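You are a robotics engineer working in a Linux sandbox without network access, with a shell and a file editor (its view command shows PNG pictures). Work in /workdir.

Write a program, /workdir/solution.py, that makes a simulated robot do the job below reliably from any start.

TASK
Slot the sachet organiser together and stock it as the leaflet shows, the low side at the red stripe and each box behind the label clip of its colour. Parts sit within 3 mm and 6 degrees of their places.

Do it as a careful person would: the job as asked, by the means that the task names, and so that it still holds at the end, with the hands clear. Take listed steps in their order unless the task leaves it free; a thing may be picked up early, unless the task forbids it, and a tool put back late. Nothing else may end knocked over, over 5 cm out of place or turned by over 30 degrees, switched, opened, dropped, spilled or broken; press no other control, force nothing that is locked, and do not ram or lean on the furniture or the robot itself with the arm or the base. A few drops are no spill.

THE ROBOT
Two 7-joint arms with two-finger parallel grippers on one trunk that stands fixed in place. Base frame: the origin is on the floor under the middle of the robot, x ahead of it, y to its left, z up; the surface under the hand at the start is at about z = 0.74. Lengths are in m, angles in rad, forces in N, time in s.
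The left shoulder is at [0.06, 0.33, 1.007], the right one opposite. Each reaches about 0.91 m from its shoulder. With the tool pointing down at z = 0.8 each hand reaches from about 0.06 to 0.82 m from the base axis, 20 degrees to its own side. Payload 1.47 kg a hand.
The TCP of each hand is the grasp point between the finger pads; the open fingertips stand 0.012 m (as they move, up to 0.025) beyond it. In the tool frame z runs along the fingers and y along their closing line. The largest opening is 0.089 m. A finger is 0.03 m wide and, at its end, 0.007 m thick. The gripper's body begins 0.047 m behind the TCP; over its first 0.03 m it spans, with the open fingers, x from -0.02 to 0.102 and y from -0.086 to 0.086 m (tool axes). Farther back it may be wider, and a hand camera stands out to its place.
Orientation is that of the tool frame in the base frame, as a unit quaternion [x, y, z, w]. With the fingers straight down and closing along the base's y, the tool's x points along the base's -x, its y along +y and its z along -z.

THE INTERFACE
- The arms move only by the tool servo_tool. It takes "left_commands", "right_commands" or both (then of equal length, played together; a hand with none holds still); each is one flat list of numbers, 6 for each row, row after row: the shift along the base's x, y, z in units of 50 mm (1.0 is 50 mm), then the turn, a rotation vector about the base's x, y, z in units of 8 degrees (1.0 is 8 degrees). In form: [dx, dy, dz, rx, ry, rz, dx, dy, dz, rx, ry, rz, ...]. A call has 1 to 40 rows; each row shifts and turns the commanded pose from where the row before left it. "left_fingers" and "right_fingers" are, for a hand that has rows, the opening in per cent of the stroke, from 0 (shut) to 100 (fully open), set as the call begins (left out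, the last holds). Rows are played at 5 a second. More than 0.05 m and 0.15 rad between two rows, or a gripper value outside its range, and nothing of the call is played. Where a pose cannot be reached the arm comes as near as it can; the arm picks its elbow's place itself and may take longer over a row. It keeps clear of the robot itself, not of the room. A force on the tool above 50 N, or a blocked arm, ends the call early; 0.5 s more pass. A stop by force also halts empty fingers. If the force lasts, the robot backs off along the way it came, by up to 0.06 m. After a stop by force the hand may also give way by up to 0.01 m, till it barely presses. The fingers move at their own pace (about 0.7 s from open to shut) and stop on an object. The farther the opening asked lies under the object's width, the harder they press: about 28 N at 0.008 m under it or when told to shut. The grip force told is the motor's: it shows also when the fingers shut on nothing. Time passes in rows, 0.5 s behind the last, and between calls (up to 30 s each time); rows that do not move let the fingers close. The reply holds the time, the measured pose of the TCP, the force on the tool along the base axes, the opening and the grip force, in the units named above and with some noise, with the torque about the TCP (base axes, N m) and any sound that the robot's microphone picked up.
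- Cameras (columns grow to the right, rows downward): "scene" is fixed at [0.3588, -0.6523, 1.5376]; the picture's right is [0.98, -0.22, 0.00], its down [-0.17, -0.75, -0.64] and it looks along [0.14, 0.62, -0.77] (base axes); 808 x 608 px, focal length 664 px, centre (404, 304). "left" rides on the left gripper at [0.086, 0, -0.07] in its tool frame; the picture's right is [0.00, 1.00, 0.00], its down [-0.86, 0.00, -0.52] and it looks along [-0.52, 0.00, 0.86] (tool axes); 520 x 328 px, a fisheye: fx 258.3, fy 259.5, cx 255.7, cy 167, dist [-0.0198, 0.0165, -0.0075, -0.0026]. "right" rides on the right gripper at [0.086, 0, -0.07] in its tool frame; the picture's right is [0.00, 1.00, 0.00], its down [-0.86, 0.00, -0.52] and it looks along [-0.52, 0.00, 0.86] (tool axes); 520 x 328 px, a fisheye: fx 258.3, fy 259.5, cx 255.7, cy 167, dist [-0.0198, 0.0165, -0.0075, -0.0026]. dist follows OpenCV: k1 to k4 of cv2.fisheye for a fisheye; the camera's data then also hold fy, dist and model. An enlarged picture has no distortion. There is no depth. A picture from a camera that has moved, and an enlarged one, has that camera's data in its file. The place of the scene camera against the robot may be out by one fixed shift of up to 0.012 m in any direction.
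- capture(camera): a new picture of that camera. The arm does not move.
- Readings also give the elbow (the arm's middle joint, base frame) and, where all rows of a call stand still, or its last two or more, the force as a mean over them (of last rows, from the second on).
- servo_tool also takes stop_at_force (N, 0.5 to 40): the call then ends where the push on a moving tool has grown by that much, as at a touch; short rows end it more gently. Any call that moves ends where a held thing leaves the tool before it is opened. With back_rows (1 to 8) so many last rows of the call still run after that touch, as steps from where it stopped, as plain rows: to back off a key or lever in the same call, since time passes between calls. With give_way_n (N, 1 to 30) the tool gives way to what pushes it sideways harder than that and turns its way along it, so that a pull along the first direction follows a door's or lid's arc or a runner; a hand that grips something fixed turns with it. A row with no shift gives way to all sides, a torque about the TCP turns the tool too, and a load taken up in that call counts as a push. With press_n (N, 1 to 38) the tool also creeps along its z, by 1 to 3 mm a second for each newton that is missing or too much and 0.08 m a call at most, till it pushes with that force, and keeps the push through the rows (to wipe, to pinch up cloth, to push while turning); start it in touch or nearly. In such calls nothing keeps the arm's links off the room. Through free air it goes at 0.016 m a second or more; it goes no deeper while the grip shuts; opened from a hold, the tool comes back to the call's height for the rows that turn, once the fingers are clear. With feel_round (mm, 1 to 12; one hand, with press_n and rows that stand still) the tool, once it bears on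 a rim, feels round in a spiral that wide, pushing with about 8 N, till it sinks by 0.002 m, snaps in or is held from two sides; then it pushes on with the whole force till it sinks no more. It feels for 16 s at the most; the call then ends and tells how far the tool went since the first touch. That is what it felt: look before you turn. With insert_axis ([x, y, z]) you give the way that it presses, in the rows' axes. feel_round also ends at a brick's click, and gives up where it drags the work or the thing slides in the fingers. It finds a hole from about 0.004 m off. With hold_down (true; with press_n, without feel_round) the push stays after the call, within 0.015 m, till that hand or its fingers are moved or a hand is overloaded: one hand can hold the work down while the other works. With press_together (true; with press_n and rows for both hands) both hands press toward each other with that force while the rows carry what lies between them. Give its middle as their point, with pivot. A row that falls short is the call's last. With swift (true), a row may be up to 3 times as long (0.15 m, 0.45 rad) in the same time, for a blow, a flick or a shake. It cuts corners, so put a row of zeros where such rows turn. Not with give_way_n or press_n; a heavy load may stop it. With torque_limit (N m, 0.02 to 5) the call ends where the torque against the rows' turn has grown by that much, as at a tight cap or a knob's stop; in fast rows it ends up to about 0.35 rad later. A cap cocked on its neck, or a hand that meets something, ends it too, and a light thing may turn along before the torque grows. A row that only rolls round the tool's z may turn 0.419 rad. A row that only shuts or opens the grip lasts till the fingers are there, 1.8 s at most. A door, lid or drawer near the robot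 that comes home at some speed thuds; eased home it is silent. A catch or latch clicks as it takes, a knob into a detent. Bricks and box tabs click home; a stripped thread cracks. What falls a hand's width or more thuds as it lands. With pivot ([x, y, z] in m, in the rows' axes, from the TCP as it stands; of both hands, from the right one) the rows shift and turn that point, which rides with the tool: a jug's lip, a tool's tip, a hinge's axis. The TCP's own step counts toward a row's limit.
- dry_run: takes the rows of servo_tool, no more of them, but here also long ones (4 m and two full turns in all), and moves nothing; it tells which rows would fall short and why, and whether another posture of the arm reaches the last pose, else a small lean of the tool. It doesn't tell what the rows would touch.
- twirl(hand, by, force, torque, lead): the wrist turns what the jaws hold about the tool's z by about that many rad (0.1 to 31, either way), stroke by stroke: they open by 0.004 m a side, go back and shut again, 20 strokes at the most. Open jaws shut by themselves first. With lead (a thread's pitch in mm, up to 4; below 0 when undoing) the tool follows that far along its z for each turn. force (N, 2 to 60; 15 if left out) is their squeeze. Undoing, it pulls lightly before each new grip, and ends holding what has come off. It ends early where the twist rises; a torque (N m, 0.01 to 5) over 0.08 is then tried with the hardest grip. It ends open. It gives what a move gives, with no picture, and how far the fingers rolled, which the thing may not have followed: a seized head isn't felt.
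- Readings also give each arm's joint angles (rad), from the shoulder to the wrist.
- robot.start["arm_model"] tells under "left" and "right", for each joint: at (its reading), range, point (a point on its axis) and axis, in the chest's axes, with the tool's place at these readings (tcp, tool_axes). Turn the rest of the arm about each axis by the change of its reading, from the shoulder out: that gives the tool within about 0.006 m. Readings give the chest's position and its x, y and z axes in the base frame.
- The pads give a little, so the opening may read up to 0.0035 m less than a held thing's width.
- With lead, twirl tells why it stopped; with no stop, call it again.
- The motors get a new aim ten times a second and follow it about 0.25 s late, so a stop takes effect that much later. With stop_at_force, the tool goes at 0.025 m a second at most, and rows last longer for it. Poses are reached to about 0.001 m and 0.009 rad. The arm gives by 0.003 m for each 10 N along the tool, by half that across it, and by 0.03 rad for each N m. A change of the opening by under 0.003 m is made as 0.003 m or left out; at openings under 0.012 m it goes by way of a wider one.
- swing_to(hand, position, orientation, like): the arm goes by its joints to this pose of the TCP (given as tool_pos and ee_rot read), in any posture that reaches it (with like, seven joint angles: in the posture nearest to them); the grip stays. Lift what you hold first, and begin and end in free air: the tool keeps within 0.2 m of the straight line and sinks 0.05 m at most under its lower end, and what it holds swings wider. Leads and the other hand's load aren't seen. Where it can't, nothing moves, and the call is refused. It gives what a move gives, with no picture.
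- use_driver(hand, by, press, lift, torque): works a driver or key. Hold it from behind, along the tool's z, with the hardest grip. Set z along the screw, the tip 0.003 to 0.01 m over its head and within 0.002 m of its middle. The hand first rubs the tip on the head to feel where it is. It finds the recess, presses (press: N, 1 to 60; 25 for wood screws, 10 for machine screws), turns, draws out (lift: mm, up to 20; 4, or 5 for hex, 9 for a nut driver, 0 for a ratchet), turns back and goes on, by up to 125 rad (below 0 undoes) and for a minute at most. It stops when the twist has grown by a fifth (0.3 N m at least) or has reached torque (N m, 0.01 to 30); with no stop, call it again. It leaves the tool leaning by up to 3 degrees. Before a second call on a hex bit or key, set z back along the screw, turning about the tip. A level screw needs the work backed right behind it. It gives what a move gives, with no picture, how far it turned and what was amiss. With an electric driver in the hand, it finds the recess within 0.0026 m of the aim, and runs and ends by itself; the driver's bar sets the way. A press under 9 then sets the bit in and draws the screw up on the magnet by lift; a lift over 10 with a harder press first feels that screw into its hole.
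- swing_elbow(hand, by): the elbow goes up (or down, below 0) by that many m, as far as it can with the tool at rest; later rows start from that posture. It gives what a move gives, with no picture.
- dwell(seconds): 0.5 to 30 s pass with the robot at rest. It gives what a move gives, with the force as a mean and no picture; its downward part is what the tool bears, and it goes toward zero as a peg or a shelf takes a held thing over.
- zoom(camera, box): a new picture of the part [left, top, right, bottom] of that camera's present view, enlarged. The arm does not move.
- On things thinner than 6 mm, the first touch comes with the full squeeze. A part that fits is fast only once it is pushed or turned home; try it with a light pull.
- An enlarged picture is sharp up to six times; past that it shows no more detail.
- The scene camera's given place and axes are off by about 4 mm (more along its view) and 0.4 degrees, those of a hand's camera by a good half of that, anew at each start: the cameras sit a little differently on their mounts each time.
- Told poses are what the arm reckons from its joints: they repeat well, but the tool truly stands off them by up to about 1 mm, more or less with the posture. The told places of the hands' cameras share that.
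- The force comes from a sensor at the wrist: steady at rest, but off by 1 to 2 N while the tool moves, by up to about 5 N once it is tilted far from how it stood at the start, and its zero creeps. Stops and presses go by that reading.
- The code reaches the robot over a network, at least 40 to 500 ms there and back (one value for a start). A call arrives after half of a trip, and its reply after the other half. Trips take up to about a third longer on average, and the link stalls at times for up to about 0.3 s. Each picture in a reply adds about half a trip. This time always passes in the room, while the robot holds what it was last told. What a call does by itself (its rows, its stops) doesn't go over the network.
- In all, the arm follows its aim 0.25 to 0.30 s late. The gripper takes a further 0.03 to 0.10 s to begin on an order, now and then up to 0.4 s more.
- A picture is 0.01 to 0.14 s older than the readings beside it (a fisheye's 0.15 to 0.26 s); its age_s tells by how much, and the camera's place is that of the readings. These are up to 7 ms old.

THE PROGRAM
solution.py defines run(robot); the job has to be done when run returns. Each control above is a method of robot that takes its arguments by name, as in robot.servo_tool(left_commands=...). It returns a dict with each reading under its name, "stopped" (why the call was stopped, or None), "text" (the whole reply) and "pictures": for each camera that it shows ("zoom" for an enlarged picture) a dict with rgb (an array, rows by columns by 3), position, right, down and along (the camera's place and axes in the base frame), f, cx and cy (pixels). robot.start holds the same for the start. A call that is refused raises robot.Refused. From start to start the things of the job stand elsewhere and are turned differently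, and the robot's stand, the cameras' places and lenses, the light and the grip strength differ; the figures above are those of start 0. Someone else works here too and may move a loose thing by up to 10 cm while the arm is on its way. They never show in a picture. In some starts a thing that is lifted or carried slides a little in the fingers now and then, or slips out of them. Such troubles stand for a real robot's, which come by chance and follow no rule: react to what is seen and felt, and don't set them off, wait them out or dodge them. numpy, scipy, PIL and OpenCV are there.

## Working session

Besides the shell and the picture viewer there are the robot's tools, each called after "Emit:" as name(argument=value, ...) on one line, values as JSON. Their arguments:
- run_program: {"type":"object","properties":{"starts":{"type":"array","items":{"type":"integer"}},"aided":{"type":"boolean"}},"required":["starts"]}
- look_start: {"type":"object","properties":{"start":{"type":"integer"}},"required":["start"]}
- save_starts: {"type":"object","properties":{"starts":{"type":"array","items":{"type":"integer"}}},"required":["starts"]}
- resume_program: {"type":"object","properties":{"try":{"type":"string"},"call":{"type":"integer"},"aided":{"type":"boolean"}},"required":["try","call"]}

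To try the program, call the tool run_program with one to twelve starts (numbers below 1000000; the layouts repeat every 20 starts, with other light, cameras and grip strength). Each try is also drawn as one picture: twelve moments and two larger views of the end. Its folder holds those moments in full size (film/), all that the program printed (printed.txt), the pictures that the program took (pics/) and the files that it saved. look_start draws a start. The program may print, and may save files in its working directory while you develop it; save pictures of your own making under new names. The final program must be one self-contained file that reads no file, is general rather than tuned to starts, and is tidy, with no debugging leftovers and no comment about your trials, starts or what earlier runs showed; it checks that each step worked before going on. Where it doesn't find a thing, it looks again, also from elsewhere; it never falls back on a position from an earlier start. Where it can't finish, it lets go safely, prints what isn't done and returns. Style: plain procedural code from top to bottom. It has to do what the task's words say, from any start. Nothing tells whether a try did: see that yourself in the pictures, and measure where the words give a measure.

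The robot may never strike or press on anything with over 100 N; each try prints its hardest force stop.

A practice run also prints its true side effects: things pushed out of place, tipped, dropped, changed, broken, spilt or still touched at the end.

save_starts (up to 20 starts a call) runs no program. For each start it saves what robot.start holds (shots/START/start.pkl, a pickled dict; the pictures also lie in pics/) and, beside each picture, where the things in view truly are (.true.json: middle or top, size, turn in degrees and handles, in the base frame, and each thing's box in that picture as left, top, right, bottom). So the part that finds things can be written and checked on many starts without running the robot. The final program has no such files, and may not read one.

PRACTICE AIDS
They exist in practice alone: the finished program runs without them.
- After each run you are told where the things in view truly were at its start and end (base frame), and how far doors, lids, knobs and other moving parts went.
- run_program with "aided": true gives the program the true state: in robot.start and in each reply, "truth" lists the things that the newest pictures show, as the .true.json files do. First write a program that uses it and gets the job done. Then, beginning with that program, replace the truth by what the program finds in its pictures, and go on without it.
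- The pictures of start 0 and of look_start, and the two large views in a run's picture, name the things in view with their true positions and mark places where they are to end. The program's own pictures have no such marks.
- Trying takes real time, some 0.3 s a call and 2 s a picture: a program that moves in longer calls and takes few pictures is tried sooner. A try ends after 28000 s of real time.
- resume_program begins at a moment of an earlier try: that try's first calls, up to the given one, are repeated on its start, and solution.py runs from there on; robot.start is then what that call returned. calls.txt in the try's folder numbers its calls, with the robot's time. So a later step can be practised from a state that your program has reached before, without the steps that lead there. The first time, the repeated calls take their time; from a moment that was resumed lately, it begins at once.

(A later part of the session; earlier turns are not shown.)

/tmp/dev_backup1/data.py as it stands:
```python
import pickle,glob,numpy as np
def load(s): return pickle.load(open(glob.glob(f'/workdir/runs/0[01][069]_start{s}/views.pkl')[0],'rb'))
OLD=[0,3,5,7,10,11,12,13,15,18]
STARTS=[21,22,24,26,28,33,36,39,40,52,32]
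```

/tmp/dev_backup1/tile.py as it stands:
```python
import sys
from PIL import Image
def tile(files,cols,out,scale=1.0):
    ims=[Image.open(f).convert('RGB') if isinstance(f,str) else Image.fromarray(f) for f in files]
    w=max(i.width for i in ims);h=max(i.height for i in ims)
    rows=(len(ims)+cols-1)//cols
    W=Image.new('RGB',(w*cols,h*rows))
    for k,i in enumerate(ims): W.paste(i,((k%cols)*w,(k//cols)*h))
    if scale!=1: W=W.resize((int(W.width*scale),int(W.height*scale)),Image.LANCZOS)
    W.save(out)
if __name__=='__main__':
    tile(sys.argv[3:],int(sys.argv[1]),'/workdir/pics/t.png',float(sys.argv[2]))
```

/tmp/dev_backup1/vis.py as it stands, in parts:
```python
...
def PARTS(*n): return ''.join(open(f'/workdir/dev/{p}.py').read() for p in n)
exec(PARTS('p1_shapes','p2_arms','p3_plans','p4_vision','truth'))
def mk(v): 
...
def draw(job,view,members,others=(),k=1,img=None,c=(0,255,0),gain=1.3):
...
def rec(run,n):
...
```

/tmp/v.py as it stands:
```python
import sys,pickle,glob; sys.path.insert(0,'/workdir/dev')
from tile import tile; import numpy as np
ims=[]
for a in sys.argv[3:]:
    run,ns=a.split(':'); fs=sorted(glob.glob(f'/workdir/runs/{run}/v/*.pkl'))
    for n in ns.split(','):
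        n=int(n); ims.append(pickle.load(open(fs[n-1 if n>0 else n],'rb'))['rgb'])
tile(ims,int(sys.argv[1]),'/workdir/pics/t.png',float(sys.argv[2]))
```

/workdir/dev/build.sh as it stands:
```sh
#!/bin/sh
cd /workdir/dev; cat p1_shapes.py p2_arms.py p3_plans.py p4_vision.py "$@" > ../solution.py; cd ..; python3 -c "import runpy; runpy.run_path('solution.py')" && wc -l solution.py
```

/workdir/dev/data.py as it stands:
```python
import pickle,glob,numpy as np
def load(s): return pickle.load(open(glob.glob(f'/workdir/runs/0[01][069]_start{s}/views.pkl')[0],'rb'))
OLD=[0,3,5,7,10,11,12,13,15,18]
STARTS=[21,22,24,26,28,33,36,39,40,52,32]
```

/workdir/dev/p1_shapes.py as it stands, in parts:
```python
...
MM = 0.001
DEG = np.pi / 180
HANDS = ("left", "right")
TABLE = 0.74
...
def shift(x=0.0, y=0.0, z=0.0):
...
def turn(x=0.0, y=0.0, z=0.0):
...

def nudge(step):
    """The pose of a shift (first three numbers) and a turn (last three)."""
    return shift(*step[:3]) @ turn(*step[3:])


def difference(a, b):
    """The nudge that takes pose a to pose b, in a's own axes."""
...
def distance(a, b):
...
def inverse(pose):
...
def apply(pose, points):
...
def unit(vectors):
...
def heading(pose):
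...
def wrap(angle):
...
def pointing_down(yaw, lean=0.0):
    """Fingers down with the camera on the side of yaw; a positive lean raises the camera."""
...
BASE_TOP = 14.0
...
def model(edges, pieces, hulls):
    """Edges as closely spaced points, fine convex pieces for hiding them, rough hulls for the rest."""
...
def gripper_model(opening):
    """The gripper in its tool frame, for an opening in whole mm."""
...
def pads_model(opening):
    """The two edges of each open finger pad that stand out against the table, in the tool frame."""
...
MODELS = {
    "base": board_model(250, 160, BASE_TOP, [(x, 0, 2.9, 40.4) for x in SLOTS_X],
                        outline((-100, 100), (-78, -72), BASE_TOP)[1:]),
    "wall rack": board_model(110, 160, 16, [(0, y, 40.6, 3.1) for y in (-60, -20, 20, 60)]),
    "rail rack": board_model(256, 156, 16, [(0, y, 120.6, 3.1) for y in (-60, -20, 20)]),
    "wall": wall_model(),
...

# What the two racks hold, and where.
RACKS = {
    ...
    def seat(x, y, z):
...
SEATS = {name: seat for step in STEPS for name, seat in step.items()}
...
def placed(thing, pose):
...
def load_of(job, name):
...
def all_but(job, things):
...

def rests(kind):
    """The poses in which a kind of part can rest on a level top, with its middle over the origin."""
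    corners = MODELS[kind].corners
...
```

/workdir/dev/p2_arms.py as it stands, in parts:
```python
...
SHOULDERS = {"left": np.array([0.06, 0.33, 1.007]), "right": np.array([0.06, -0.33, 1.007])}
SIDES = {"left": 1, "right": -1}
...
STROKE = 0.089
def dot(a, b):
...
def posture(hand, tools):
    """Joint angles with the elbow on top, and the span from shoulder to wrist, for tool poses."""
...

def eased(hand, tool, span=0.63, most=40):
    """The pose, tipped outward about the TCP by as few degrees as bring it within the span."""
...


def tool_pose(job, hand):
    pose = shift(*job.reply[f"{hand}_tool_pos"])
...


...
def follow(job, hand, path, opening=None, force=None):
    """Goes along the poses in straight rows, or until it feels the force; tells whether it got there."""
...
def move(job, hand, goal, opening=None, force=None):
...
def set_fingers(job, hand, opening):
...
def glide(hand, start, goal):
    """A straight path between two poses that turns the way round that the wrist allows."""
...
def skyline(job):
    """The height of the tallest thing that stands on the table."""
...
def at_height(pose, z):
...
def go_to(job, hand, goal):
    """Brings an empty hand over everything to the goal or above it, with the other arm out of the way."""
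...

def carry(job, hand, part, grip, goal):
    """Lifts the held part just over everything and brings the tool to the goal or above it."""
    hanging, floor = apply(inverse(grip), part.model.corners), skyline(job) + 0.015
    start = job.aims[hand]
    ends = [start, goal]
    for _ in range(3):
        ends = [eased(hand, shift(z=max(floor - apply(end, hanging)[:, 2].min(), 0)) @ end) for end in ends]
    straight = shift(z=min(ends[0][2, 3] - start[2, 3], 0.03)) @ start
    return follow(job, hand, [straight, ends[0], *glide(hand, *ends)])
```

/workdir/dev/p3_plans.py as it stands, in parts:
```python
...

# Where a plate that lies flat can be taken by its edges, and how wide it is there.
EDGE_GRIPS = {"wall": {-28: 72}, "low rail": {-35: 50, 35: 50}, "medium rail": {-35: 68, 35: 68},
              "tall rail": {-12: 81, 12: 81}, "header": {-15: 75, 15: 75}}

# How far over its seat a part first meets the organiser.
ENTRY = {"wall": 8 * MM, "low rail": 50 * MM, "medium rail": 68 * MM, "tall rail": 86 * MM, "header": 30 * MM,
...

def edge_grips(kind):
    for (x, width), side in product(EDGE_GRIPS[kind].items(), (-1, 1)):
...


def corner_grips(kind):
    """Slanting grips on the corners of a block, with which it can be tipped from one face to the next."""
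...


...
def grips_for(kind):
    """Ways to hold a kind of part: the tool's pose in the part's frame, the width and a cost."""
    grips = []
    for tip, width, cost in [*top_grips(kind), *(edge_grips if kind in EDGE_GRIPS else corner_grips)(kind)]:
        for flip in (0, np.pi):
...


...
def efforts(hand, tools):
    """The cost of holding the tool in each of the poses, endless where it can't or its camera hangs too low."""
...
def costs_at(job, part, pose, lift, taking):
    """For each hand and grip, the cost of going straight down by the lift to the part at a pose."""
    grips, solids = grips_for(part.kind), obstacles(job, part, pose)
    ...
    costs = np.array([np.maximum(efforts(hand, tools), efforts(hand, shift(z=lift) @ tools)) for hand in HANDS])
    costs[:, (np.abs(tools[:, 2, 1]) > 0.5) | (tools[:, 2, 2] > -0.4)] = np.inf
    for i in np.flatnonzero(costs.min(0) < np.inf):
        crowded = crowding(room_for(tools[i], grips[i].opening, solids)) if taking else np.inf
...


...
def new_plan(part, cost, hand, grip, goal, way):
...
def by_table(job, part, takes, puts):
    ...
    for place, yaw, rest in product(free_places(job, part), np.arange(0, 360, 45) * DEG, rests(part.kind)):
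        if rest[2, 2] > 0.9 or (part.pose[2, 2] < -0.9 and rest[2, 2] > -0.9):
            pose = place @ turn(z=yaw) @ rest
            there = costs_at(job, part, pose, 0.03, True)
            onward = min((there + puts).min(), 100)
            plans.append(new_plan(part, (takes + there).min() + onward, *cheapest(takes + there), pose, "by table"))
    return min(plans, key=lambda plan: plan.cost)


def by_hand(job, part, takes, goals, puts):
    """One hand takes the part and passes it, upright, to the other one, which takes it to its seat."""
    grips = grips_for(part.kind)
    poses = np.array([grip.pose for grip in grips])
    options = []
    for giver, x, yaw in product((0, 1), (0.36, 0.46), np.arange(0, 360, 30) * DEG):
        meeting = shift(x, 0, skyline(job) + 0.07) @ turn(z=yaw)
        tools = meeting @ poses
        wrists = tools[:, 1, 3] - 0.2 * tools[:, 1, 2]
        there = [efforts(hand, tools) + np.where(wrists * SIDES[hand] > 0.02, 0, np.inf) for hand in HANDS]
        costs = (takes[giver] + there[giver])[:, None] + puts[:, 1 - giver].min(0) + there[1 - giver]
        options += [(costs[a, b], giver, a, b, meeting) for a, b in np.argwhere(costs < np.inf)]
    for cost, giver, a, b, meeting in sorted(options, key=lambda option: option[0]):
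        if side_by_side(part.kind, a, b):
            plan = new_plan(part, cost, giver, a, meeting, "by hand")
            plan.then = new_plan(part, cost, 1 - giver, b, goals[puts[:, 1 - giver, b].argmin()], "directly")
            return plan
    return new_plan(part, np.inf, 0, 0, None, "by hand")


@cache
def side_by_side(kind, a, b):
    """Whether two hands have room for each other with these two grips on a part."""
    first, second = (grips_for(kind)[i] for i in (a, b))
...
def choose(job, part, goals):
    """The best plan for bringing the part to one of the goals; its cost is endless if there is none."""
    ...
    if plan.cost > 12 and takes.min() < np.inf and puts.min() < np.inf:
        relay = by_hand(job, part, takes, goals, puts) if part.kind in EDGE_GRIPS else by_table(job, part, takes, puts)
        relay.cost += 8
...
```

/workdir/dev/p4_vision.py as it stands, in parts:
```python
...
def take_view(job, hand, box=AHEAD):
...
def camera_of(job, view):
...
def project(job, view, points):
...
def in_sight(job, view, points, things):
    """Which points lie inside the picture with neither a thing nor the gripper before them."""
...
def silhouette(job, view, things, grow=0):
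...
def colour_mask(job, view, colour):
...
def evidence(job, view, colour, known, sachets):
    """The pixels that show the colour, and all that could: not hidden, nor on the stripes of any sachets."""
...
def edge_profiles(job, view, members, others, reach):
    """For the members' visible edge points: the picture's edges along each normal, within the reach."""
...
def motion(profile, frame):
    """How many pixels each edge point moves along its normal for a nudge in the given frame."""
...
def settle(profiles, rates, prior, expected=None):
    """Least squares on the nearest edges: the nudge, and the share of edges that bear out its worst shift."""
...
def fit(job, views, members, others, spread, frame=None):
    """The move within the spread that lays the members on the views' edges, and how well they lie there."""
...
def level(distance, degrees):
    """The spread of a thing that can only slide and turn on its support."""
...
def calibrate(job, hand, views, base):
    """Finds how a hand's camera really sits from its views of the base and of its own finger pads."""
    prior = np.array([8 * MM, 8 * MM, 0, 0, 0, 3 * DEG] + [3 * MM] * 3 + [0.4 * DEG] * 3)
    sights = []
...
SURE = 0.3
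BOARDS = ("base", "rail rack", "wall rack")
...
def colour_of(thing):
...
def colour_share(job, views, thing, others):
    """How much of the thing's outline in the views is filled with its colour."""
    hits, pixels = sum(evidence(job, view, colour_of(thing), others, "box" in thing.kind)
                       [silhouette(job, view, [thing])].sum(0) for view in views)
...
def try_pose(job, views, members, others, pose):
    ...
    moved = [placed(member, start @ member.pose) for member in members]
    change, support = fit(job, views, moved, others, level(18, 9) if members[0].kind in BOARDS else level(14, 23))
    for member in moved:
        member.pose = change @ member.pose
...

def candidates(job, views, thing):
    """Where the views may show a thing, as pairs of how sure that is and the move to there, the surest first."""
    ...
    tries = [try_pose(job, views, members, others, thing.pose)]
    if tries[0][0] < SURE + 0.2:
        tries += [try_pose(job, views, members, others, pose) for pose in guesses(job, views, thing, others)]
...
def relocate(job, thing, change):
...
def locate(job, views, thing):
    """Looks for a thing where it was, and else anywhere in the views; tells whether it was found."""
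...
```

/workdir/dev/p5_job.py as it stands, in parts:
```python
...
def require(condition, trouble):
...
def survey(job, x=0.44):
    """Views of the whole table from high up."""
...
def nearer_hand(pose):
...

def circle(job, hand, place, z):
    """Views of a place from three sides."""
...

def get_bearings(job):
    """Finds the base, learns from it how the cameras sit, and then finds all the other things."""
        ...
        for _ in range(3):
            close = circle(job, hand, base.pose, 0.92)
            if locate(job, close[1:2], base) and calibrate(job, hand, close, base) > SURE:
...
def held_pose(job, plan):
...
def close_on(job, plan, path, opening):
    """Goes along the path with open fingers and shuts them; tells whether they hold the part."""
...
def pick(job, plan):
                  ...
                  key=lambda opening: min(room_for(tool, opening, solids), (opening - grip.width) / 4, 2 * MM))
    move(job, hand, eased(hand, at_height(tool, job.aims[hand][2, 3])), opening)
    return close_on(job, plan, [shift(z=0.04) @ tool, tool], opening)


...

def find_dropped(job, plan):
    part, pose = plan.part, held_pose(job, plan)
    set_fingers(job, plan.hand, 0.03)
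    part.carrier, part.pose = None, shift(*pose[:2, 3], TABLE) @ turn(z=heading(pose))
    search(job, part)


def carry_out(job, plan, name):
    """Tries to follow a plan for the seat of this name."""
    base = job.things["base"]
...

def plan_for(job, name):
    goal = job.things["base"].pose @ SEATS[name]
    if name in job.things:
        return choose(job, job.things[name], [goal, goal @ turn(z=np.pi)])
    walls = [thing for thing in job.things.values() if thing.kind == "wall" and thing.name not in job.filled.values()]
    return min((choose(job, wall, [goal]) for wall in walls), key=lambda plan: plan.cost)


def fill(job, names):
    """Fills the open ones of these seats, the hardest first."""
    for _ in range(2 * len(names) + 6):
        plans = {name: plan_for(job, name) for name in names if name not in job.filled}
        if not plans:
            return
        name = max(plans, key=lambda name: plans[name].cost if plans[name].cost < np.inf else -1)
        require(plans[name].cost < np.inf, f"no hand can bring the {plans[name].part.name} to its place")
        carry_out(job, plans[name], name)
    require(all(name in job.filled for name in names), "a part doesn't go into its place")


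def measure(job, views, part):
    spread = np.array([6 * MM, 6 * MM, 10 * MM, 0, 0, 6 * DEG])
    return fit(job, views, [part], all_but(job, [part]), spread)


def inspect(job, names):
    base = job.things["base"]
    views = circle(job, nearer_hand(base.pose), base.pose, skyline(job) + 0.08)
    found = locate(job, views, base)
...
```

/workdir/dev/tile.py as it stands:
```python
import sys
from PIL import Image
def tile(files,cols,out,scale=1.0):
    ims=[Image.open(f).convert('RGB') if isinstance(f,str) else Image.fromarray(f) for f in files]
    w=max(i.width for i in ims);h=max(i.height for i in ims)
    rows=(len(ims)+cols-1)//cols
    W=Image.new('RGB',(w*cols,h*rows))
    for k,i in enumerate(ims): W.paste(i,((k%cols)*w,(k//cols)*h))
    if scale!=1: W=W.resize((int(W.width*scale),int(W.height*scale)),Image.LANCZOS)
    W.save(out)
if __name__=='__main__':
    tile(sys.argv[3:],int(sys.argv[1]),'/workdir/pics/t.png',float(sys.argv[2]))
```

```bash
cd /workdir && mkdir -p /tmp/ov && cat > /tmp/ov/base.py <<'E'
def calibrate(job, hand, views, base):
    sights = []
    for view in views:
        pads = SimpleNamespace(kind="pads", pose=view.gripper.pose, model=pads_model(view.opening))
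        for thing, spread in ((base, [10, 10, 4, 0, 0, 3 * DEG / MM]), (pads, [5, 5, 5, 0, 0, 0])):
            change = fit(job, [view], [thing], [], np.array(spread) * MM)[0]
            sights.append((view, thing, difference(thing.pose, change @ thing.pose)))
    prior = np.array([8 * MM, 8 * MM, 0, 0, 0, 3 * DEG] + [3 * MM] * 3 + [ROT * DEG] * 3+list(np.array(PAD)*([MM]*3+[DEG]*3))+list(np.array(VIEW)*([MM]*3+[DEG]*3))*3)
    for reach in (14 * MM, 2 * MM, 2 * MM):
        profiles, rates, expected = [], [], []
        for k,(view, thing, offset) in enumerate(sights):
            profile = edge_profiles(job, view, [thing], [], reach)
            if profile:
                own = motion(profile, thing.pose)
                profiles.append(profile)
                rates.append(np.hstack([own * (thing is base), -motion(profile, camera_of(job, view)), own*(thing is not base)]+[motion(profile, view.gripper.pose)*(thing is base and k//2==j) for j in range(3)]))
                expected.append(own @ offset * (reach > 2 * MM))
        step, support = settle(profiles, rates, prior, expected)
        base.pose, job.mounts[hand] = base.pose @ nudge(step[:6]), job.mounts[hand] @ nudge(step[6:12])
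        if ONCE and reach<3*MM: break
    return support
E
mkv(){ n=$1; shift; (echo "$@"; cat /tmp/ov/base.py) > /tmp/ov/$n.py; }
mkv a "ROT=0.02;PAD=[0]*6;VIEW=[0]*6;ONCE=0"
mkv b "ROT=0.0;PAD=[0]*6;VIEW=[0]*6;ONCE=0"
mkv c "ROT=0.1;PAD=[.2,.2,.2,.5,.5,.5];VIEW=[.35,.35,.35,.05,.05,.05];ONCE=1"
mkv d "ROT=0.05;PAD=[0]*6;VIEW=[0]*6;ONCE=1"
export OMP_NUM_THREADS=1
(for n in a c; do echo $n; python3 dev/t_cal3.py /tmp/ov/$n.py | tail -3; done > /tmp/o1 2>&1 &  for n in b d; do echo $n; python3 dev/t_cal3.py /tmp/ov/$n.py | tail -3; done > /tmp/o2 2>&1; wait); cat /tmp/o1 /tmp/o2; python3 dev/t_cal3.py | tail -3
```

```text
a
mean [-0.18 -0.01  0.05 -0.15  0.    0.04 -0.06  0.03  0.04 -0.01  0.02 -0.02]
std  [0.41 0.37 0.26 0.33 0.28 0.26 0.74 0.54 0.26 0.13 0.16 0.15]
max  [1.22 0.91 0.69 0.87 0.73 0.69 2.85 1.44 0.69 0.36 0.55 0.51]
c
mean [-0.21 -0.03  0.06 -0.19 -0.02  0.06 -0.17  0.02  0.06 -0.01  0.01 -0.02]
std  [0.39 0.29 0.21 0.35 0.26 0.21 0.61 0.51 0.21 0.1  0.12 0.14]
max  [1.35 0.8  0.48 1.09 0.76 0.48 2.18 1.32 0.48 0.22 0.35 0.53]
b
mean [-0.17 -0.03  0.05 -0.14 -0.01  0.05 -0.07  0.04  0.05 -0.01  0.02 -0.02]
std  [0.44 0.45 0.27 0.33 0.3  0.27 0.76 0.63 0.27 0.16 0.17 0.15]
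max  [1.23 1.06 0.76 0.86 0.7  0.76 2.87 1.57 0.76 0.44 0.57 0.51]
d
mean [-0.2   0.01  0.03 -0.16 -0.    0.03 -0.04 -0.02  0.03  0.01  0.03 -0.02]
std  [0.37 0.31 0.23 0.32 0.28 0.23 0.7  0.55 0.23 0.11 0.14 0.15]
max  [1.16 0.83 0.57 0.85 0.75 0.57 2.54 1.65 0.57 0.25 0.45 0.52]
mean [-0.23  0.02  0.02 -0.17 -0.    0.02 -0.01 -0.05  0.02  0.01  0.04  0.05]
std  [0.42 0.32 0.24 0.34 0.28 0.24 0.67 0.64 0.24 0.13 0.15 0.43]
max  [1.13 0.85 0.56 0.85 0.73 0.56 1.46 2.72 0.56 0.55 0.28 1.15]
```

```bash
cd /workdir && python3 - <<'E'
import re
s=open('dev/p4_vision.py').read()
s=s.replace("[3 * MM] * 3 + [0.4 * DEG] * 3)","[3 * MM] * 3 + [0.05 * DEG] * 3)")
s=s.replace("for reach in (14 * MM, 2 * MM, 2 * MM):","for reach in (14 * MM, 2 * MM):")
open('dev/p4_vision.py','w').write(s)
E
python3 /tmp/v.py 3 0.6 017_start66:-3,-2,-1 017_start70:-3,-2,-1; grep -h LANDED runs/*/log.txt | cut -c1-420; for r in runs/01[3-7]*; do grep -H -E "SKIP|left the tool|leaves|slipped" $r/log.txt | cut -c1-200; done
```

```text
 678 LANDED [{'name': 'sugar box', 'centre': [0.342, -0.354, 0.796], 'size': [0.056, 0.04, 0.113], 'yaw': 171.0, 'tilt': 0, 'foot_top_z': [0.74, 0.853]}] hand [ 0.359 -0.331  0.902] in base (178.2 323.1 0.0|-12.0)
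 854 LANDED [{'name': 'sweetener box', 'centre': [0.485, -0.046, 0.863], 'size': [0.056, 0.04, 0.075], 'yaw': 71.0, 'tilt': 7, 'foot_top_z': [0.823, 0.903]}] hand [ 0.476 -0.042  0.823] in base (75.8 -10.5 83.0|-178.0)
 948 LANDED [{'name': 'green tea box', 'centre': [0.533, 0.097, 0.863], 'size': [0.056, 0.04, 0.075], 'yaw': -110.0, 'tilt': 63, 'foot_top_z': [0.828, 0.898]}] hand [0.512 0.105 0.801] in base (-74.9 -17.0 88.0|1.0)
 283 LANDED [{'name': 'tall rail', 'centre': [0.477, -0.027, 0.823], 'size': [0.24, 0.005, 0.086], 'yaw': 1.0, 'tilt': 8, 'foot_top_z': [0.763, 0.883]}] hand [ 0.48  -0.027  0.787] in base (-10.0 56.2 23.0|-0.0)
 367 LANDED [{'name': 'medium rail', 'centre': [0.538, -0.044, 0.756], 'size': [0.24, 0.005, 0.068], 'yaw': 168.0, 'tilt': 90, 'foot_top_z': [0.754, 0.759]}] hand [ 0.627 -0.08   1.017] in base (50.7 38.1 14.0|167.0)
 468 LANDED [{'name': 'low rail', 'centre': [0.537, -0.078, 0.762], 'size': [0.24, 0.005, 0.05], 'yaw': 145.0, 'tilt': 86, 'foot_top_z': [0.754, 0.769]}] hand [ 0.628 -0.136  1.017] in base (49.1 4.1 14.0|144.0)
 548 LANDED [{'name': 'pink label clip', 'centre': [0.525, -0.087, 0.769], 'size': [0.034, 0.012, 0.022], 'yaw': -77.0, 'tilt': 92, 'foot_top_z': [0.762, 0.777]}] hand [ 0.699 -0.136  1.018] in base (36.9 -4.6 22.0|-78.0)
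 675 LANDED [{'name': 'brown label clip', 'centre': [0.553, -0.081, 0.775], 'size': [0.034, 0.012, 0.022], 'yaw': -1.0, 'tilt': 4, 'foot_top_z': [0.763, 0.787]}] hand [ 0.556 -0.081  1.017] in base (65.0 0.9 23.0|-2.0)
 280  LANDED [{'name': 'sloping wall', 'centre': [0.568, 0.04, 0.782], 'size': [0.005, 0.14, 0.097], 'yaw': 167.0, 'tilt': 56, 'foot_top_z': [0.751, 0.813]}] hand [0.533 0.046 0.867] in base (69.4 1.7 11.0|85.0)
 224  LANDED [{'name': 'sloping wall', 'centre': [0.622, 0.055, 0.756], 'size': [0.005, 0.14, 0.097], 'yaw': 85.0, 'tilt': 90, 'foot_top_z': [0.754, 0.759]}] hand [0.676 0.077 0.867] in base (7.8 -33.1 14.0|-80.0)
runs/013_start41/log.txt: 108  STOP call 44 servo_tool stopped in row 5 (right hand): the held thing left the tool; the commanded pose is now the measured one
runs/016_start41/log.txt: 672  STOP call 290 servo_tool stopped in row 11 (right hand): the held thing left the tool; the commanded pose is now the measured one
runs/016_start41/log.txt: 674 SKIP brown box (-8.3 -27.5 -162.1|12.0) w 0.0
runs/016_start43/log.txt: 851 SKIP pink box (0.2 10.4 -0.6|0.2) tilt 7 w 51.3
runs/016_start43/log.txt: 946 SKIP green box (0.4 23.4 27.1|0.0) tilt 63 w 51.3
runs/016_start47/log.txt: 281 SKIP tall rail (-0.9 0.9 -17.5|-0.3) tilt 7 w 5.1
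runs/016_start47/log.txt: 361 SKIP medium rail (0.5 -0.6 -14.7|0.4) tilt 8 w 4.9
runs/016_start47/log.txt: 462 SKIP low rail (-1.6 -0.7 -2.5|0.3) tilt 1 w 4.9
runs/016_start47/log.txt: 542 SKIP pink clip (1.1 -0.4 0.7|0.4) w 11.9
runs/016_start47/log.txt: 609 SKIP yellow clip  w 11.9
runs/016_start47/log.txt: 670 SKIP brown clip (-1.2 0.2 0.5|0.5) w 11.9
runs/016_start47/log.txt: 743 SKIP blue clip  w 11.9
runs/017_start66/log.txt: 276  STOP call 127 servo_tool stopped in row 1 (right hand): the held thing left the tool; the commanded pose is now the measured one
runs/017_start66/log.txt: 278  SKIP wall 4 (0.9 35.0 -116.0|-3.8) tilt 56 w 0.0
runs/017_start70/log.txt: 218  STOP call 133 servo_tool stopped in row 11 (left hand): the held thing left the tool; the commanded pose is now the measured one
runs/017_start70/log.txt: 221  SKIP wall 1 (-47.1 -35.3 -113.2|-169.7) tilt 90 w 0.0grep: runs/014_start41/log.txt: No such file or directory
grep: runs/015_start41/log.txt: No such file or directory
```

View /workdir/pics/t.png

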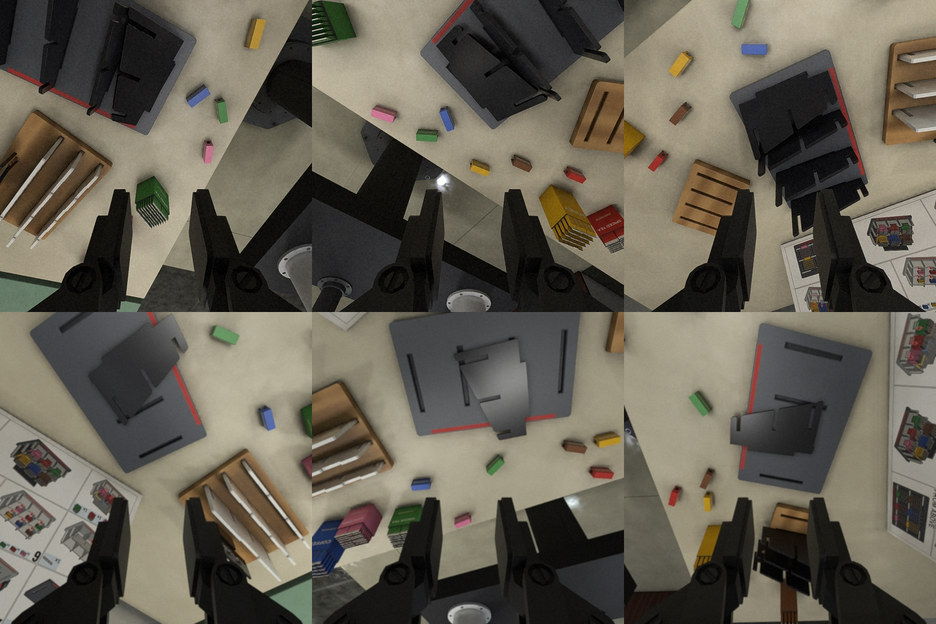

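```bash
cd /workdir && cp -r dev /tmp/dev_backup2 && cat > dev/p4b_fallen.py <<'E'


# ---------------------------------------------------------------- finding a part that may lie any way up

WAYS = 8


def strange_edges(job, view, known):
    """For each direction, how far each pixel is from such an edge that no known thing accounts for."""
    dx, dy = (slope / view.faint[..., None] for slope in view.slopes)
    edges = cv2.Canny(np.int16(100 * dx), np.int16(100 * dy), 70, 140, L2gradient=True) > 0
    doubled = np.arctan2(-2 * dot(dx, dy), dot(dy, dy) - dot(dx, dx))
    points = np.concatenate([apply(thing.pose, thing.model.points) for thing in known])
    columns, rows = project(job, view, points[in_sight(job, view, points, known)]).round().astype(int).T
    explained = np.zeros(edges.shape, np.uint8)
    explained[rows, columns] = 1
    edges &= (cv2.dilate(explained, np.ones((5, 5))) == 0) & ~silhouette(job, view, [view.gripper], 2)
    return np.array([cv2.distanceTransform(np.uint8(~edges | (np.abs(wrap(doubled - way)) > 35 * DEG)), cv2.DIST_L2, 3)
                     for way in np.arange(WAYS) * 2 * np.pi / WAYS])


def score_maps(gaps, colour, blur):
    """How much each pixel speaks for an edge of each direction, beyond what is usual round it."""
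    maps = np.exp(-0.5 * (gaps / blur) ** 2)
    maps = np.array([layer - cv2.blur(layer, (int(8 * blur) + 15,) * 2) for layer in maps])
    maps += 0.5 * cv2.GaussianBlur(cv2.dilate(np.float32(colour), np.ones((5, 5))), (0, 0), blur)
    maps[:, [0, -1]] = maps[:, :, [0, -1]] = 0
    return maps


def scores_of(job, views, maps, points, directions, poses):
    """How well edge points lie on the views' maps in each of many poses."""
    scores = np.zeros(len(poses))
    for view, layers in zip(views, maps):
        local = np.float32(inverse(camera_of(job, view)) @ poses)[:, :3].transpose(1, 0, 2)
        x, y, z = local[..., :3] @ np.float32(points.T) + local[..., 3:]
        dx, dy, dz = local[..., :3] @ np.float32(directions.T)
        way = np.rint(np.arctan2(dy * z - y * dz, dx * z - x * dz) * np.float32(WAYS / np.pi)).astype(np.int32) % WAYS
        row, column = (np.clip(view.f * offset / z + np.float32(centre + 0.5), 0, size - 1).astype(np.int32)
                       for offset, centre, size in zip((y, x), view.centre[::-1], layers.shape[1:]))
        scores += layers[way, row, column].mean(1)
    return scores / len(views)


def random_nudges(rng, count, shifts, turns):
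    poses = np.tile(np.eye(4), (count, 1, 1))
    poses[:, :3, 3] = rng.normal(size=(count, 3)) * shifts
    poses[:, :3, :3] = Rotation.from_rotvec(rng.normal(size=(count, 3)) * turns).as_matrix()
    return poses


def lowest(poses, corners):
    return (poses[:, 2, :3] @ corners.T).min(1) + poses[:, 2, 3]


def fallen_poses(rng, part, place, count):
    """Random poses of a part's middle round a place: at rest or tilted, on the table, on a board or higher up."""
    corners = part.model.corners - middle_of(part.kind)
    poses = rng.choice(rests(part.kind), count)
    poses = random_nudges(rng, count, 0, rng.choice([0, 0.2, 0.6], (count, 1)) * (1, 1, 0)) @ poses
    poses = random_nudges(rng, count, 0, (0, 0, 9)) @ poses
    poses[:, :2, 3] = place[:2, 3] + rng.normal(size=(count, 2)) * 0.06
    floors = rng.choice([0, BASE_TOP * MM, np.nan], count)
    poses[:, 2, 3] += TABLE + np.where(np.isnan(floors), rng.uniform(0, 0.1, count), floors) - lowest(poses, corners)
    return poses


def middle_of(kind):
    corners = MODELS[kind].corners
    return (corners.min(0) + corners.max(0)) / 2


SCHEDULE = ((10, 3000), (7, 1500), (5, 700), (3, 300), (2, 100), (1.2, 30))


def locate_fallen(job, views, part, place):
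    """Tries many random poses round a place and lets the best climb to the views' edges, from coarse to fine."""
    rng, known, middle = np.random.default_rng(1), all_but(job, [part]), middle_of(part.kind)
    gaps = [strange_edges(job, view, known) for view in views]
    colours = [colour_mask(job, view, colour_of(part)) if part.kind not in PLATES else 0 * view.faint for view in views]
    some = np.linspace(0, len(part.model.points) - 1, 90).astype(int)
    points, directions = part.model.points[some] - middle, part.model.directions[some]
    radius = np.linalg.norm(points, axis=1).max()
    poses = fallen_poses(rng, part, place, 60000)
    for blur, count in SCHEDULE:
        maps = [score_maps(*pair, blur) for pair in zip(gaps, colours)]

        def rate(poses):
            sunk = np.maximum(TABLE - MM - lowest(poses, part.model.corners - middle), 0)
            return scores_of(job, views, maps, points, directions, poses) - 10 * sunk

        scores = np.concatenate([rate(batch) for batch in np.array_split(poses, len(poses) // 3000 + 1)])
        best = np.argsort(-scores)[:count]
        poses, scores = poses[best], scores[best]
        for _ in range(20):
            step = blur * MM * rng.choice([0.3, 0.8], (count, 1))
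            trials = poses @ random_nudges(rng, count, step, step * (1.5, 1, 1) / radius)
            rated = rate(trials)
            poses[rated > scores], scores = trials[rated > scores], np.maximum(rated, scores)
    order = np.argsort(-scores)
    return scores[order], poses[order] @ shift(*-middle)

PLATES = ("wall", "low rail", "medium rail", "tall rail", "header")
E
sed -i "s/'p4_vision','truth'/'p4_vision','p4b_fallen','truth'/" dev/vis.py
cat > dev/t_fall0.py <<'E'
exec(open('/workdir/dev/vis.py').read())
import glob
ims=[]
for run,name,place in (('017_start66','wall 4',(0.533,0.046)),('017_start70','wall 1',(0.676,0.077))):
    n=len(glob.glob(f'/workdir/runs/{run}/v/*.pkl')); V=[]
    for k in (n-2,n-1,n): job,v=rec(run,k); V.append(v)
    part=job.things[name]; t0=time.time(); locate(job,V,job.things['base'])
    s,p=locate_fallen(job,V,part,shift(*place,0.74))
    print(run,time.time()-t0,s[:30].round(2)); 
    for q in p[:3]: print(apply(q,middle_of(part.kind)).round(3),'tilt %.0f'%(np.arccos(q[2,2])/DEG))
    for v in V:
        img=draw(job,v,[placed(part,p[0])],all_but(job,[part]),gain=1.6)
        g=strange_edges(job,v,all_but(job,[part])).min(0)==0; img[g&(img[...,1]<255)]=(255,60,60); ims.append(img)
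tile(ims,3,'/workdir/pics/t.png',0.8)
E
python3 dev/t_fall0.py
```

```text
017_start66 4.14318585395813 [0.2  0.19 0.18 0.18 0.17 0.17 0.17 0.16 0.16 0.16 0.15 0.15 0.15 0.15
 0.15 0.14 0.14 0.14 0.14 0.14 0.14 0.14 0.13 0.13 0.13 0.13 0.13 0.12
 0.12 0.12]
[0.567 0.04  0.785] tilt 58
[0.568 0.04  0.784] tilt 57
[0.566 0.04  0.785] tilt 65
017_start70 3.877944231033325 [0.32 0.32 0.32 0.32 0.31 0.31 0.31 0.31 0.3  0.3  0.3  0.3  0.3  0.3
 0.3  0.3  0.3  0.3  0.29 0.29 0.29 0.29 0.29 0.28 0.28 0.28 0.28 0.27
 0.27 0.27]
[0.622 0.054 0.758] tilt 89
[0.621 0.055 0.756] tilt 91
[0.622 0.055 0.759] tilt 92
```

View /workdir/pics/t.png

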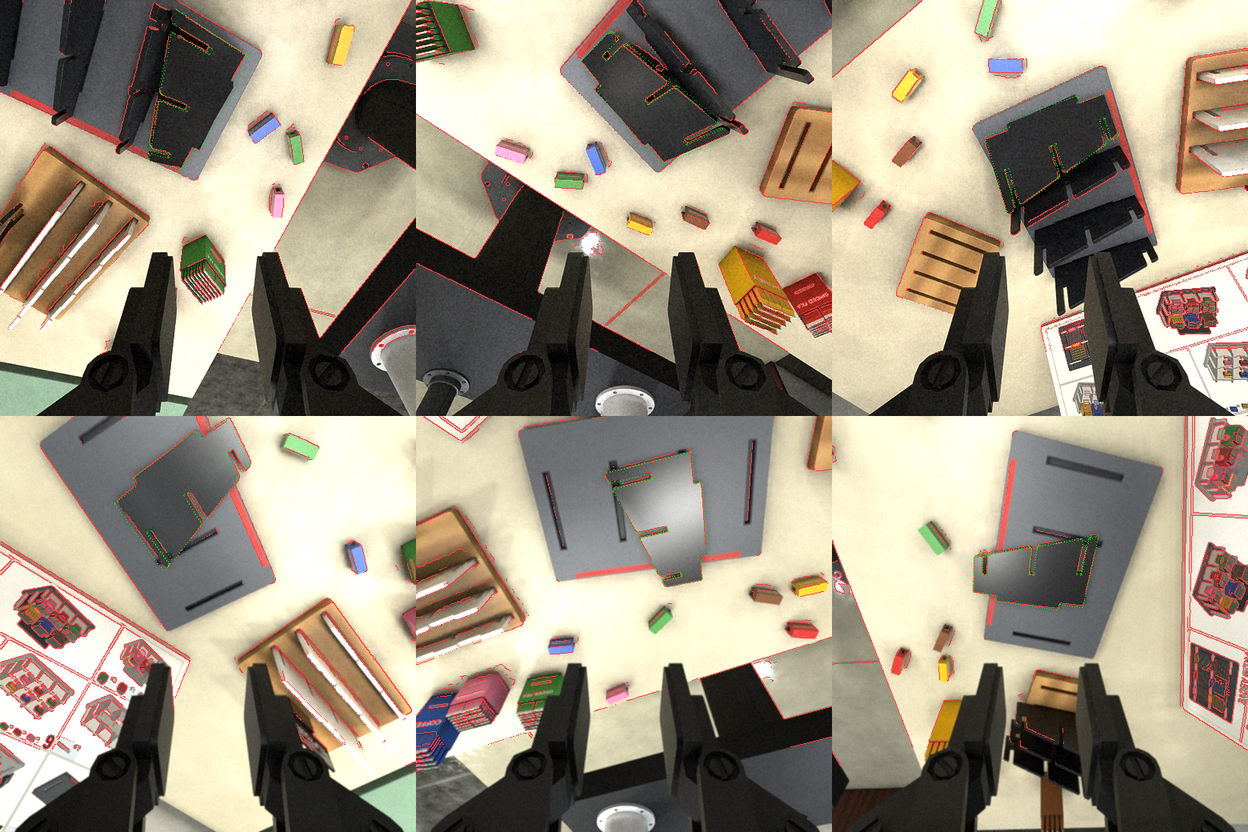

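```bash
cd /workdir && python3 - <<'E'
import re
def sub(path,old,new,count=1):
    s=open(path).read(); assert old in s,(path,old); open(path,'w').write(s.replace(old,new,count))
def between(path,a,b,new):
    s=open(path).read(); i=s.index(a); j=s.index(b,i) if b else len(s); open(path,'w').write(s[:i]+new+s[j:])

# ---- p1
p='dev/p1_shapes.py'
sub(p,'''# What the two racks hold''','''PLATES = ("wall", "low rail", "medium rail", "tall rail", "header")

# What the two racks hold''')
between(p,'def rests(kind):',None,'''def middle_of(kind):
    corners = MODELS[kind].corners
    return (corners.min(0) + corners.max(0)) / 2


def middle_pose(thing):
    return thing.pose @ shift(*middle_of(thing.kind))


def rests(kind):
    """The poses in which a kind of part can rest on a level top, with its middle over the origin."""
    tips = [turn(), turn(x=np.pi / 2), turn(x=-np.pi / 2)]
    tips += [] if kind in PLATES else [turn(y=np.pi / 2), turn(y=-np.pi / 2), turn(x=np.pi)]
    centred = [tip @ shift(*-middle_of(kind)) for tip in tips]
    return [shift(z=-apply(pose, MODELS[kind].corners)[:, 2].min()) @ pose for pose in centred]
''')

# ---- p2
p='dev/p2_arms.py'
between(p,'def eased(','def tool_pose','''def eased(hand, tool, about=None):
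    """The pose, tipped outward about the TCP or another place by as few degrees as bring it within reach."""
    pivot = shift(*(tool if about is None else about)[:3, 3])
    axis = np.cross(unit((tool[:3, 3] - SHOULDERS[hand]) * (1, 1, 0)), (0, 0, 1))
    tools = pivot @ nudges(np.outer(np.linspace(0, 40 * DEG, 21), np.r_[0, 0, 0, axis])) @ inverse(pivot) @ tool
    return tools[np.argmin(np.maximum(posture(hand, tools)[1], 0.63))]


''')
between(p,'def carry(',None,'''def carry(job, hand, part, grip, goal):
    """Lifts the held part just over everything and brings the tool to the goal or above it."""
    hanging = np.vstack([apply(inverse(grip), part.model.corners), gripper_model(round(STROKE / MM)).corners])
    start, floor = job.aims[hand], skyline(job) + 0.015

    def lifted(pose):
        for _ in range(3):
            pose = eased(hand, shift(z=max(floor - apply(pose, hanging)[:, 2].min(), 0)) @ pose)
        return pose

    top = lifted(start)
    straight = shift(z=min(top[2, 3] - start[2, 3], 0.03)) @ start
    return follow(job, hand, [straight, top, *map(lifted, glide(hand, top, lifted(goal)))])
''')
sub('dev/p1_shapes.py','''def nudge(step):
    """The pose of a shift (first three numbers) and a turn (last three)."""
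    return shift(*step[:3]) @ turn(*step[3:])
''','''def nudges(steps):
    """The poses for rows of a shift (first three numbers) and a turn (last three)."""
    poses = np.tile(np.eye(4), (len(steps), 1, 1))
    poses[:, :3, 3], poses[:, :3, :3] = steps[:, :3], Rotation.from_rotvec(steps[:, 3:]).as_matrix()
    return poses


def nudge(step):
    return nudges(np.array([step]))[0]
''')

# ---- p3
p='dev/p3_plans.py'
between(p,'# Where a plate that lies flat','# How far over its seat','''# For a fallen plate: places along it for a grip on its edges, and places (x, z) for a grip on its faces.
RAIL_RIM = [(-100, 25), (-70, 18), (0, 18), (70, 18), (100, 25)]
FALLEN_GRIPS = {
    "wall": ((0, -14, -28, -42), [(-52, 35), (-20, 18), (20, 18), (52, 28), (52, 70)]),
    "low rail": (range(-90, 91, 18), RAIL_RIM),
    "medium rail": (range(-90, 91, 18), RAIL_RIM),
    "tall rail": ((-12, 0, 12), RAIL_RIM + [(-100, 65), (100, 65)]),
    "header": ((-52, -15, 0, 15, 52), [(-52, 52), (52, 52)]),
}

''')
between(p,'def edge_grips(kind):','def corner_grips','''def fallen_grips(kind):
    """Grips on the edges of a plate that lies flat, and from all sides on the faces of one that leans."""
    (across, rim), points = FALLEN_GRIPS[kind], MODELS[kind].points / MM
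    for x, side in product(across, (-1, 1)):
        z = points[np.abs(points[:, 0] - x) < 15, 2]
        tip = shift(x * MM, -1.8 * side * MM, (z.min() + z.max()) / 2 * MM) @ turn(x=side * np.pi / 2)
        yield tip, np.ptp(z), 4 + abs(x) / 30 + max(np.ptp(z) - 73, 0) / 4
    for (x, z), lean in product(rim, range(0, 360, 30)):
        yield shift(x * MM, 0, z * MM) @ pointing_down(0, lean * DEG), 5, 6 + abs(x) / 20


''')
sub(p,'*(edge_grips if kind in EDGE_GRIPS else corner_grips)(kind)','*(fallen_grips if kind in PLATES else corner_grips)(kind)')
sub(p,'if part.kind in EDGE_GRIPS else','if part.kind in PLATES else')
sub(p,'''    """For each hand and grip, the cost of going straight down by the lift to the part at a pose."""''','''    """For each hand and grip, the cost of taking the part from a pose or of lowering it there by the lift."""''')
sub(p,'''    costs[:, (np.abs(tools[:, 2, 1]) > 0.5) | (tools[:, 2, 2] > -0.4)] = np.inf
''','''    costs[:, (np.abs(tools[:, 2, 1]) > (0.95 if taking else 0.1)) | (tools[:, 2, 2] > -0.2)] = np.inf
''')
between(p,'def by_hand(','@cache\ndef side_by_side','''def by_hand(job, part, takes, goals, puts):
    """One hand takes the part and passes it to the other one, which takes it to its seat."""
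    poses, height = np.array([grip.pose for grip in grips_for(part.kind)]), skyline(job) + 0.16
    tips = [turn()] + [turn(*angle * DEG * axis) for angle in (-90, -45, 45, 90) for axis in np.eye(3)[:2]]
    options = []
    for x, yaw, tip in product((0.36, 0.46), np.arange(0, 360, 30) * DEG, tips):
        meeting = shift(x, 0, height) @ turn(z=yaw) @ tip @ shift(*-middle_of(part.kind))
        tools = meeting @ poses
        wrists = tools[:, 1, 3] - 0.2 * tools[:, 1, 2]
        there = [efforts(hand, tools) + np.where(wrists * SIDES[hand] > 0.02, 0, np.inf) for hand in HANDS]
        for giver in (0, 1):
            gives, gets = takes[giver] + there[giver], puts[:, 1 - giver].min(0) + there[1 - giver]
            options += [(gives[a] + gets[b], giver, a, b, meeting)
                        for a in np.argsort(gives)[:15] for b in np.argsort(gets)[:60] if gives[a] + gets[b] < np.inf]
    for cost, giver, a, b, meeting in sorted(options, key=lambda option: option[0]):
        if side_by_side(part.kind, a, b):
            plan = new_plan(part, cost, giver, a, meeting, "by hand")
            plan.then = new_plan(part, cost, 1 - giver, b, goals[puts[:, 1 - giver, b].argmin()], "directly")
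            return plan
    return new_plan(part, np.inf, 0, 0, None, "by hand")


''')
sub(p,'''        if rest[2, 2] > 0.9 or (part.pose[2, 2] < -0.9 and rest[2, 2] > -0.9):
            pose = place @ turn(z=yaw) @ rest
            there = costs_at(job, part, pose, 0.03, True)
            onward = min((there + puts).min(), 100)
''','''        if rest[2, 2] > 0.9 or (part.pose[2, 2] < -0.4 and rest[2, 2] > -0.9):
            pose = place @ turn(z=yaw) @ rest
            there = costs_at(job, part, pose, 0.03, True)
            onward = min((there + puts).min(), 100)
''')

# ---- p4
p='dev/p4_vision.py'
sub(p,'''    """How much of the thing's outline in the views is filled with its colour."""
''','''    """How much of the thing's outline in the views is filled with its colour; plates have none to go by."""
    if thing.kind in PLATES:
        return 1.0
''')
sub(p,'''    change, support = fit(job, views, moved, others, level(18, 9) if members[0].kind in BOARDS else level(14, 23))
''','''    spread = level(18, 9) if members[0].kind in BOARDS else level(14, 23)
    change, support = fit(job, views, moved, others, spread, shift(*pose[:3, 3]) @ turn(z=heading(pose)))
''')
sub(p,'''    if tries[0][0] < SURE + 0.2:''','''    if tries[0][0] < SURE + 0.2 and stands(thing):''')
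sub(p,'''def candidates(''','''def stands(thing):
    return thing.kind not in PLATES and thing.pose[2, 2] > 0.99 and thing.pose[2, 3] < TABLE + 3 * MM


def candidates(''')

p='dev/p4b_fallen.py'
between(p,'def random_nudges(',None,'''def lowest(poses, corners):
    return (poses[:, 2, :3] @ corners.T).min(1) + poses[:, 2, 3]


def random_poses(rng, part, spread, count):
    """Poses of a part's middle round its last place: at rest or tilted, on the table, on a board or higher up."""
    tilts = rng.normal(size=(count, 6)) * rng.choice([0, 0.2, 0.6], (count, 1)) * (0, 0, 0, 1, 1, 0)
    poses = nudges(rng.normal(size=(count, 6)) * (0, 0, 0, 0, 0, 9)) @ nudges(tilts) @ rng.choice(rests(part.kind), count)
    poses[:, :2, 3] = middle_pose(part)[:2, 3] + rng.normal(size=(count, 2)) * spread
    floors = np.choose(rng.integers(3, size=count), [0, BASE_TOP * MM, rng.uniform(0, 0.1, count)])
    poses[:, 2, 3] += TABLE + floors - lowest(poses, part.model.corners - middle_of(part.kind))
    return poses


SCHEDULE = ((10, 3000), (7, 1500), (5, 700), (3, 300), (2, 120), (1.2, 60))
FLIPS = nudges(np.pi * np.eye(6)[3:])


def likeliest_pose(job, views, part, spread):
    """Lets the best of many random poses climb to the views' edges, from coarse to fine: the winner's score and pose."""
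    rng, known, middle = np.random.default_rng(len(views)), all_but(job, [part]), middle_of(part.kind)
    gaps = [strange_edges(job, view, known) for view in views]
    colours = [0 * view.faint if part.kind in PLATES else evidence(job, view, colour_of(part), known, False)[..., 0]
               for view in views]
    shape = MODELS["slotted clip" if part.kind == "clip" else part.kind]
    some = np.linspace(0, len(shape.points) - 1, 100).astype(int)
    points, directions = shape.points[some] - middle, shape.directions[some]
    levers = np.r_[1, 1, 1, [np.linalg.norm(np.cross(points, axis), axis=1).max() for axis in np.eye(3)]]

    def rate(poses):
        sunk = np.maximum(TABLE - MM - lowest(poses, shape.corners - middle), 0)
        return scores_of(job, views, maps, points, directions, poses) - 10 * sunk

    poses = np.array([middle_pose(part), *random_poses(rng, part, spread, 60000)])
    for blur, count in SCHEDULE:
        maps = [score_maps(*pair, blur) for pair in zip(gaps, colours)]
        poses = np.concatenate([poses, *[poses[:count // 6] @ flip for flip in FLIPS]])
        scores = np.concatenate([rate(batch) for batch in np.array_split(poses, len(poses) // 3000 + 1)])
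        best = np.argsort(-scores)[:count]
        poses, scores = poses[best], scores[best]
        for _ in range(20 + 6000 // count):
            trials = poses @ nudges(rng.normal(size=(count, 6)) * rng.choice([0.2, 0.6], (count, 1)) * blur * MM / levers)
            rated = rate(trials)
            poses[rated > scores], scores = trials[rated > scores], np.maximum(rated, scores)
        poses = poses[np.argsort(-scores)]
    return scores.max(), poses[0] @ shift(*-middle)


def locate_fallen(job, views, part, spread):
    """Looks for a part in any position round its last place; tells whether it was found."""
    score, pose = likeliest_pose(job, views, part, spread)
    angle = 2.4 * MM / np.linalg.norm(middle_of(part.kind) - part.model.corners[0])
    change, support = fit(job, views, [placed(part, pose)], all_but(job, [part]), np.repeat([2.4 * MM, angle], 3),
                          middle_pose(placed(part, pose)))
    found = score > 0.08 and support > SURE - 0.1
    if found:
        part.pose, part.carrier = change @ pose, None
    return found
''')
sub(p,"    levers = np.r_[1, 1, 1, [np.linalg.norm(np.cross(points, axis), axis=1).max() for axis in np.eye(3)]]\n","    levers = np.r_[1, 1, 1, [np.linalg.norm(np.cross(points, axis), axis=1).max() for axis in np.eye(3)]]\n")

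# ---- p5
p='dev/p5_job.py'
between(p,'def circle(','def get_bearings','''def circle(job, hand, place, away, slant=0):
    """Views of a place from three sides, with the tool that far away and slanting by some degrees."""
    way, views = place[:3, 3] - SHOULDERS[hand], []
    for yaw in np.arctan2(way[1], way[0]) + np.array([-110, 0, 110]) * DEG:
        tool = shift(*place[:3, 3]) @ pointing_down(yaw, -slant * DEG) @ shift(0.3 * away - 0.06, 0, -away)
        go_to(job, hand, eased(hand, tool, place))
        views.append(take_view(job, hand))
    return views


def look_closely(job, thing, fallen):
    """Looks for a thing round its last place: where it may stand, and then where it may have fallen."""
    hand = nearer_hand(thing.pose)
    views = circle(job, hand, thing.pose, 0.28, 10)
    if not fallen and locate(job, views, thing):
        return True
    if thing.kind in BOARDS:
        return False
    for name in BOARDS:
        if distance(job.things[name].pose, thing.pose) < 0.22:
            locate(job, views, job.things[name])
    return (locate_fallen(job, views, thing, 0.06)
            and locate_fallen(job, views + circle(job, hand, middle_pose(thing), 0.18, 25), thing, 0.02))


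def search(job, thing, fallen=False):
    """Looks closely round a thing's last place, and then at whatever resembles it from three rows of viewpoints."""
    for x in (0.44, 0.52, 0.36, None):
        if thing.pose[0, 3] < 1 and look_closely(job, thing, fallen):
            return
        require(x, f"the {thing.name} isn't to be found")
        views = survey(job, x)
        if thing.kind in PLATES:
            thing.pose = likeliest_pose(job, views, thing, 0.15)[1]
        else:
            thing.pose = shift(*thing.pose[:2, 3], TABLE) if fallen else thing.pose
            merit, change = candidates(job, views, thing)[0]
            if merit > SURE / 3:
                relocate(job, thing, change)


''')
sub(p,'close = circle(job, hand, base.pose, 0.92)','close = circle(job, hand, base.pose, 0.185)')
sub(p,'base.pose, skyline(job) + 0.08)','base.pose @ shift(z=0.05), 0.16)')
sub(p,'''    move(job, hand, eased(hand, at_height(tool, job.aims[hand][2, 3])), opening)
    return close_on(job, plan, [shift(z=0.04) @ tool, tool], opening)
''','''    ready = tool @ shift(z=-0.05)
    move(job, hand, eased(hand, at_height(ready, job.aims[hand][2, 3])), opening)
    if close_on(job, plan, [ready, tool], opening):
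        return True
    move(job, hand, ready)
    search(job, part, fallen=True)
    return False
''')
between(p,'def find_dropped(','def carry_out','''def find_dropped(job, plan):
    part = plan.part
    part.pose = held_pose(job, plan)
    part.carrier, part.pose = None, shift(*middle_pose(part)[:2, 3], TABLE)
    set_fingers(job, plan.hand, STROKE)
    search(job, part, fallen=True)


''')
between(p,'def plan_for(','def measure(','''def plan_for(job, name):
    """The best plan for filling a seat; of the walls, any will do, but one that is out of its rack goes first."""
    goal = job.things["base"].pose @ SEATS[name]
    if name in job.things:
        return choose(job, job.things[name], [goal, goal @ turn(z=np.pi)])
    walls = [wall for wall in load_of(job, None) if wall.kind == "wall"] or load_of(job, "wall rack")
    return min((choose(job, wall, [goal]) for wall in walls), key=lambda plan: plan.cost)


def fill(job, names):
    """Fills the open ones of these seats, the hardest first."""
    while plans := {name: plan_for(job, name) for name in names if name not in job.filled}:
        name = max(plans, key=lambda name: plans[name].cost if plans[name].cost < np.inf else -1)
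        plan = plans[name]
        for _ in range(8):
            require(plan.cost < np.inf, f"no hand can bring the {plan.part.name} to its place")
            carry_out(job, plan, name)
            if name in job.filled:
                break
            plan = plan_for(job, name)
        require(name in job.filled, f"the {plan.part.name} doesn't go into its place")


''')
E
sed -i 's/p4_vision.py "\$@"/p4_vision.py p4b_fallen.py "$@"/' dev/build.sh
python3 dev/t_fall0.py 2>&1 | tail -3; python3 dev/t_plan.py 0 5 12 17
```

```text
  File "<string>", line 1126, in likeliest_pose
  File "<string>", line 1101, in random_poses
ValueError: operands could not be broadcast together with shapes (60000,2) (4,4) 
0 truth (0.660 0.043 154) 35.2s green box:10 red box:8
5 found (0.528 0.061 96) 41.1s 
12 found (0.680 0.029 75) 39.0s slot 4:NONE low rail:12/by hand pink clip:18/by table red box:8 green box:8 pink box:7
17 truth (0.559 -0.064 -79) 43.0s 
```

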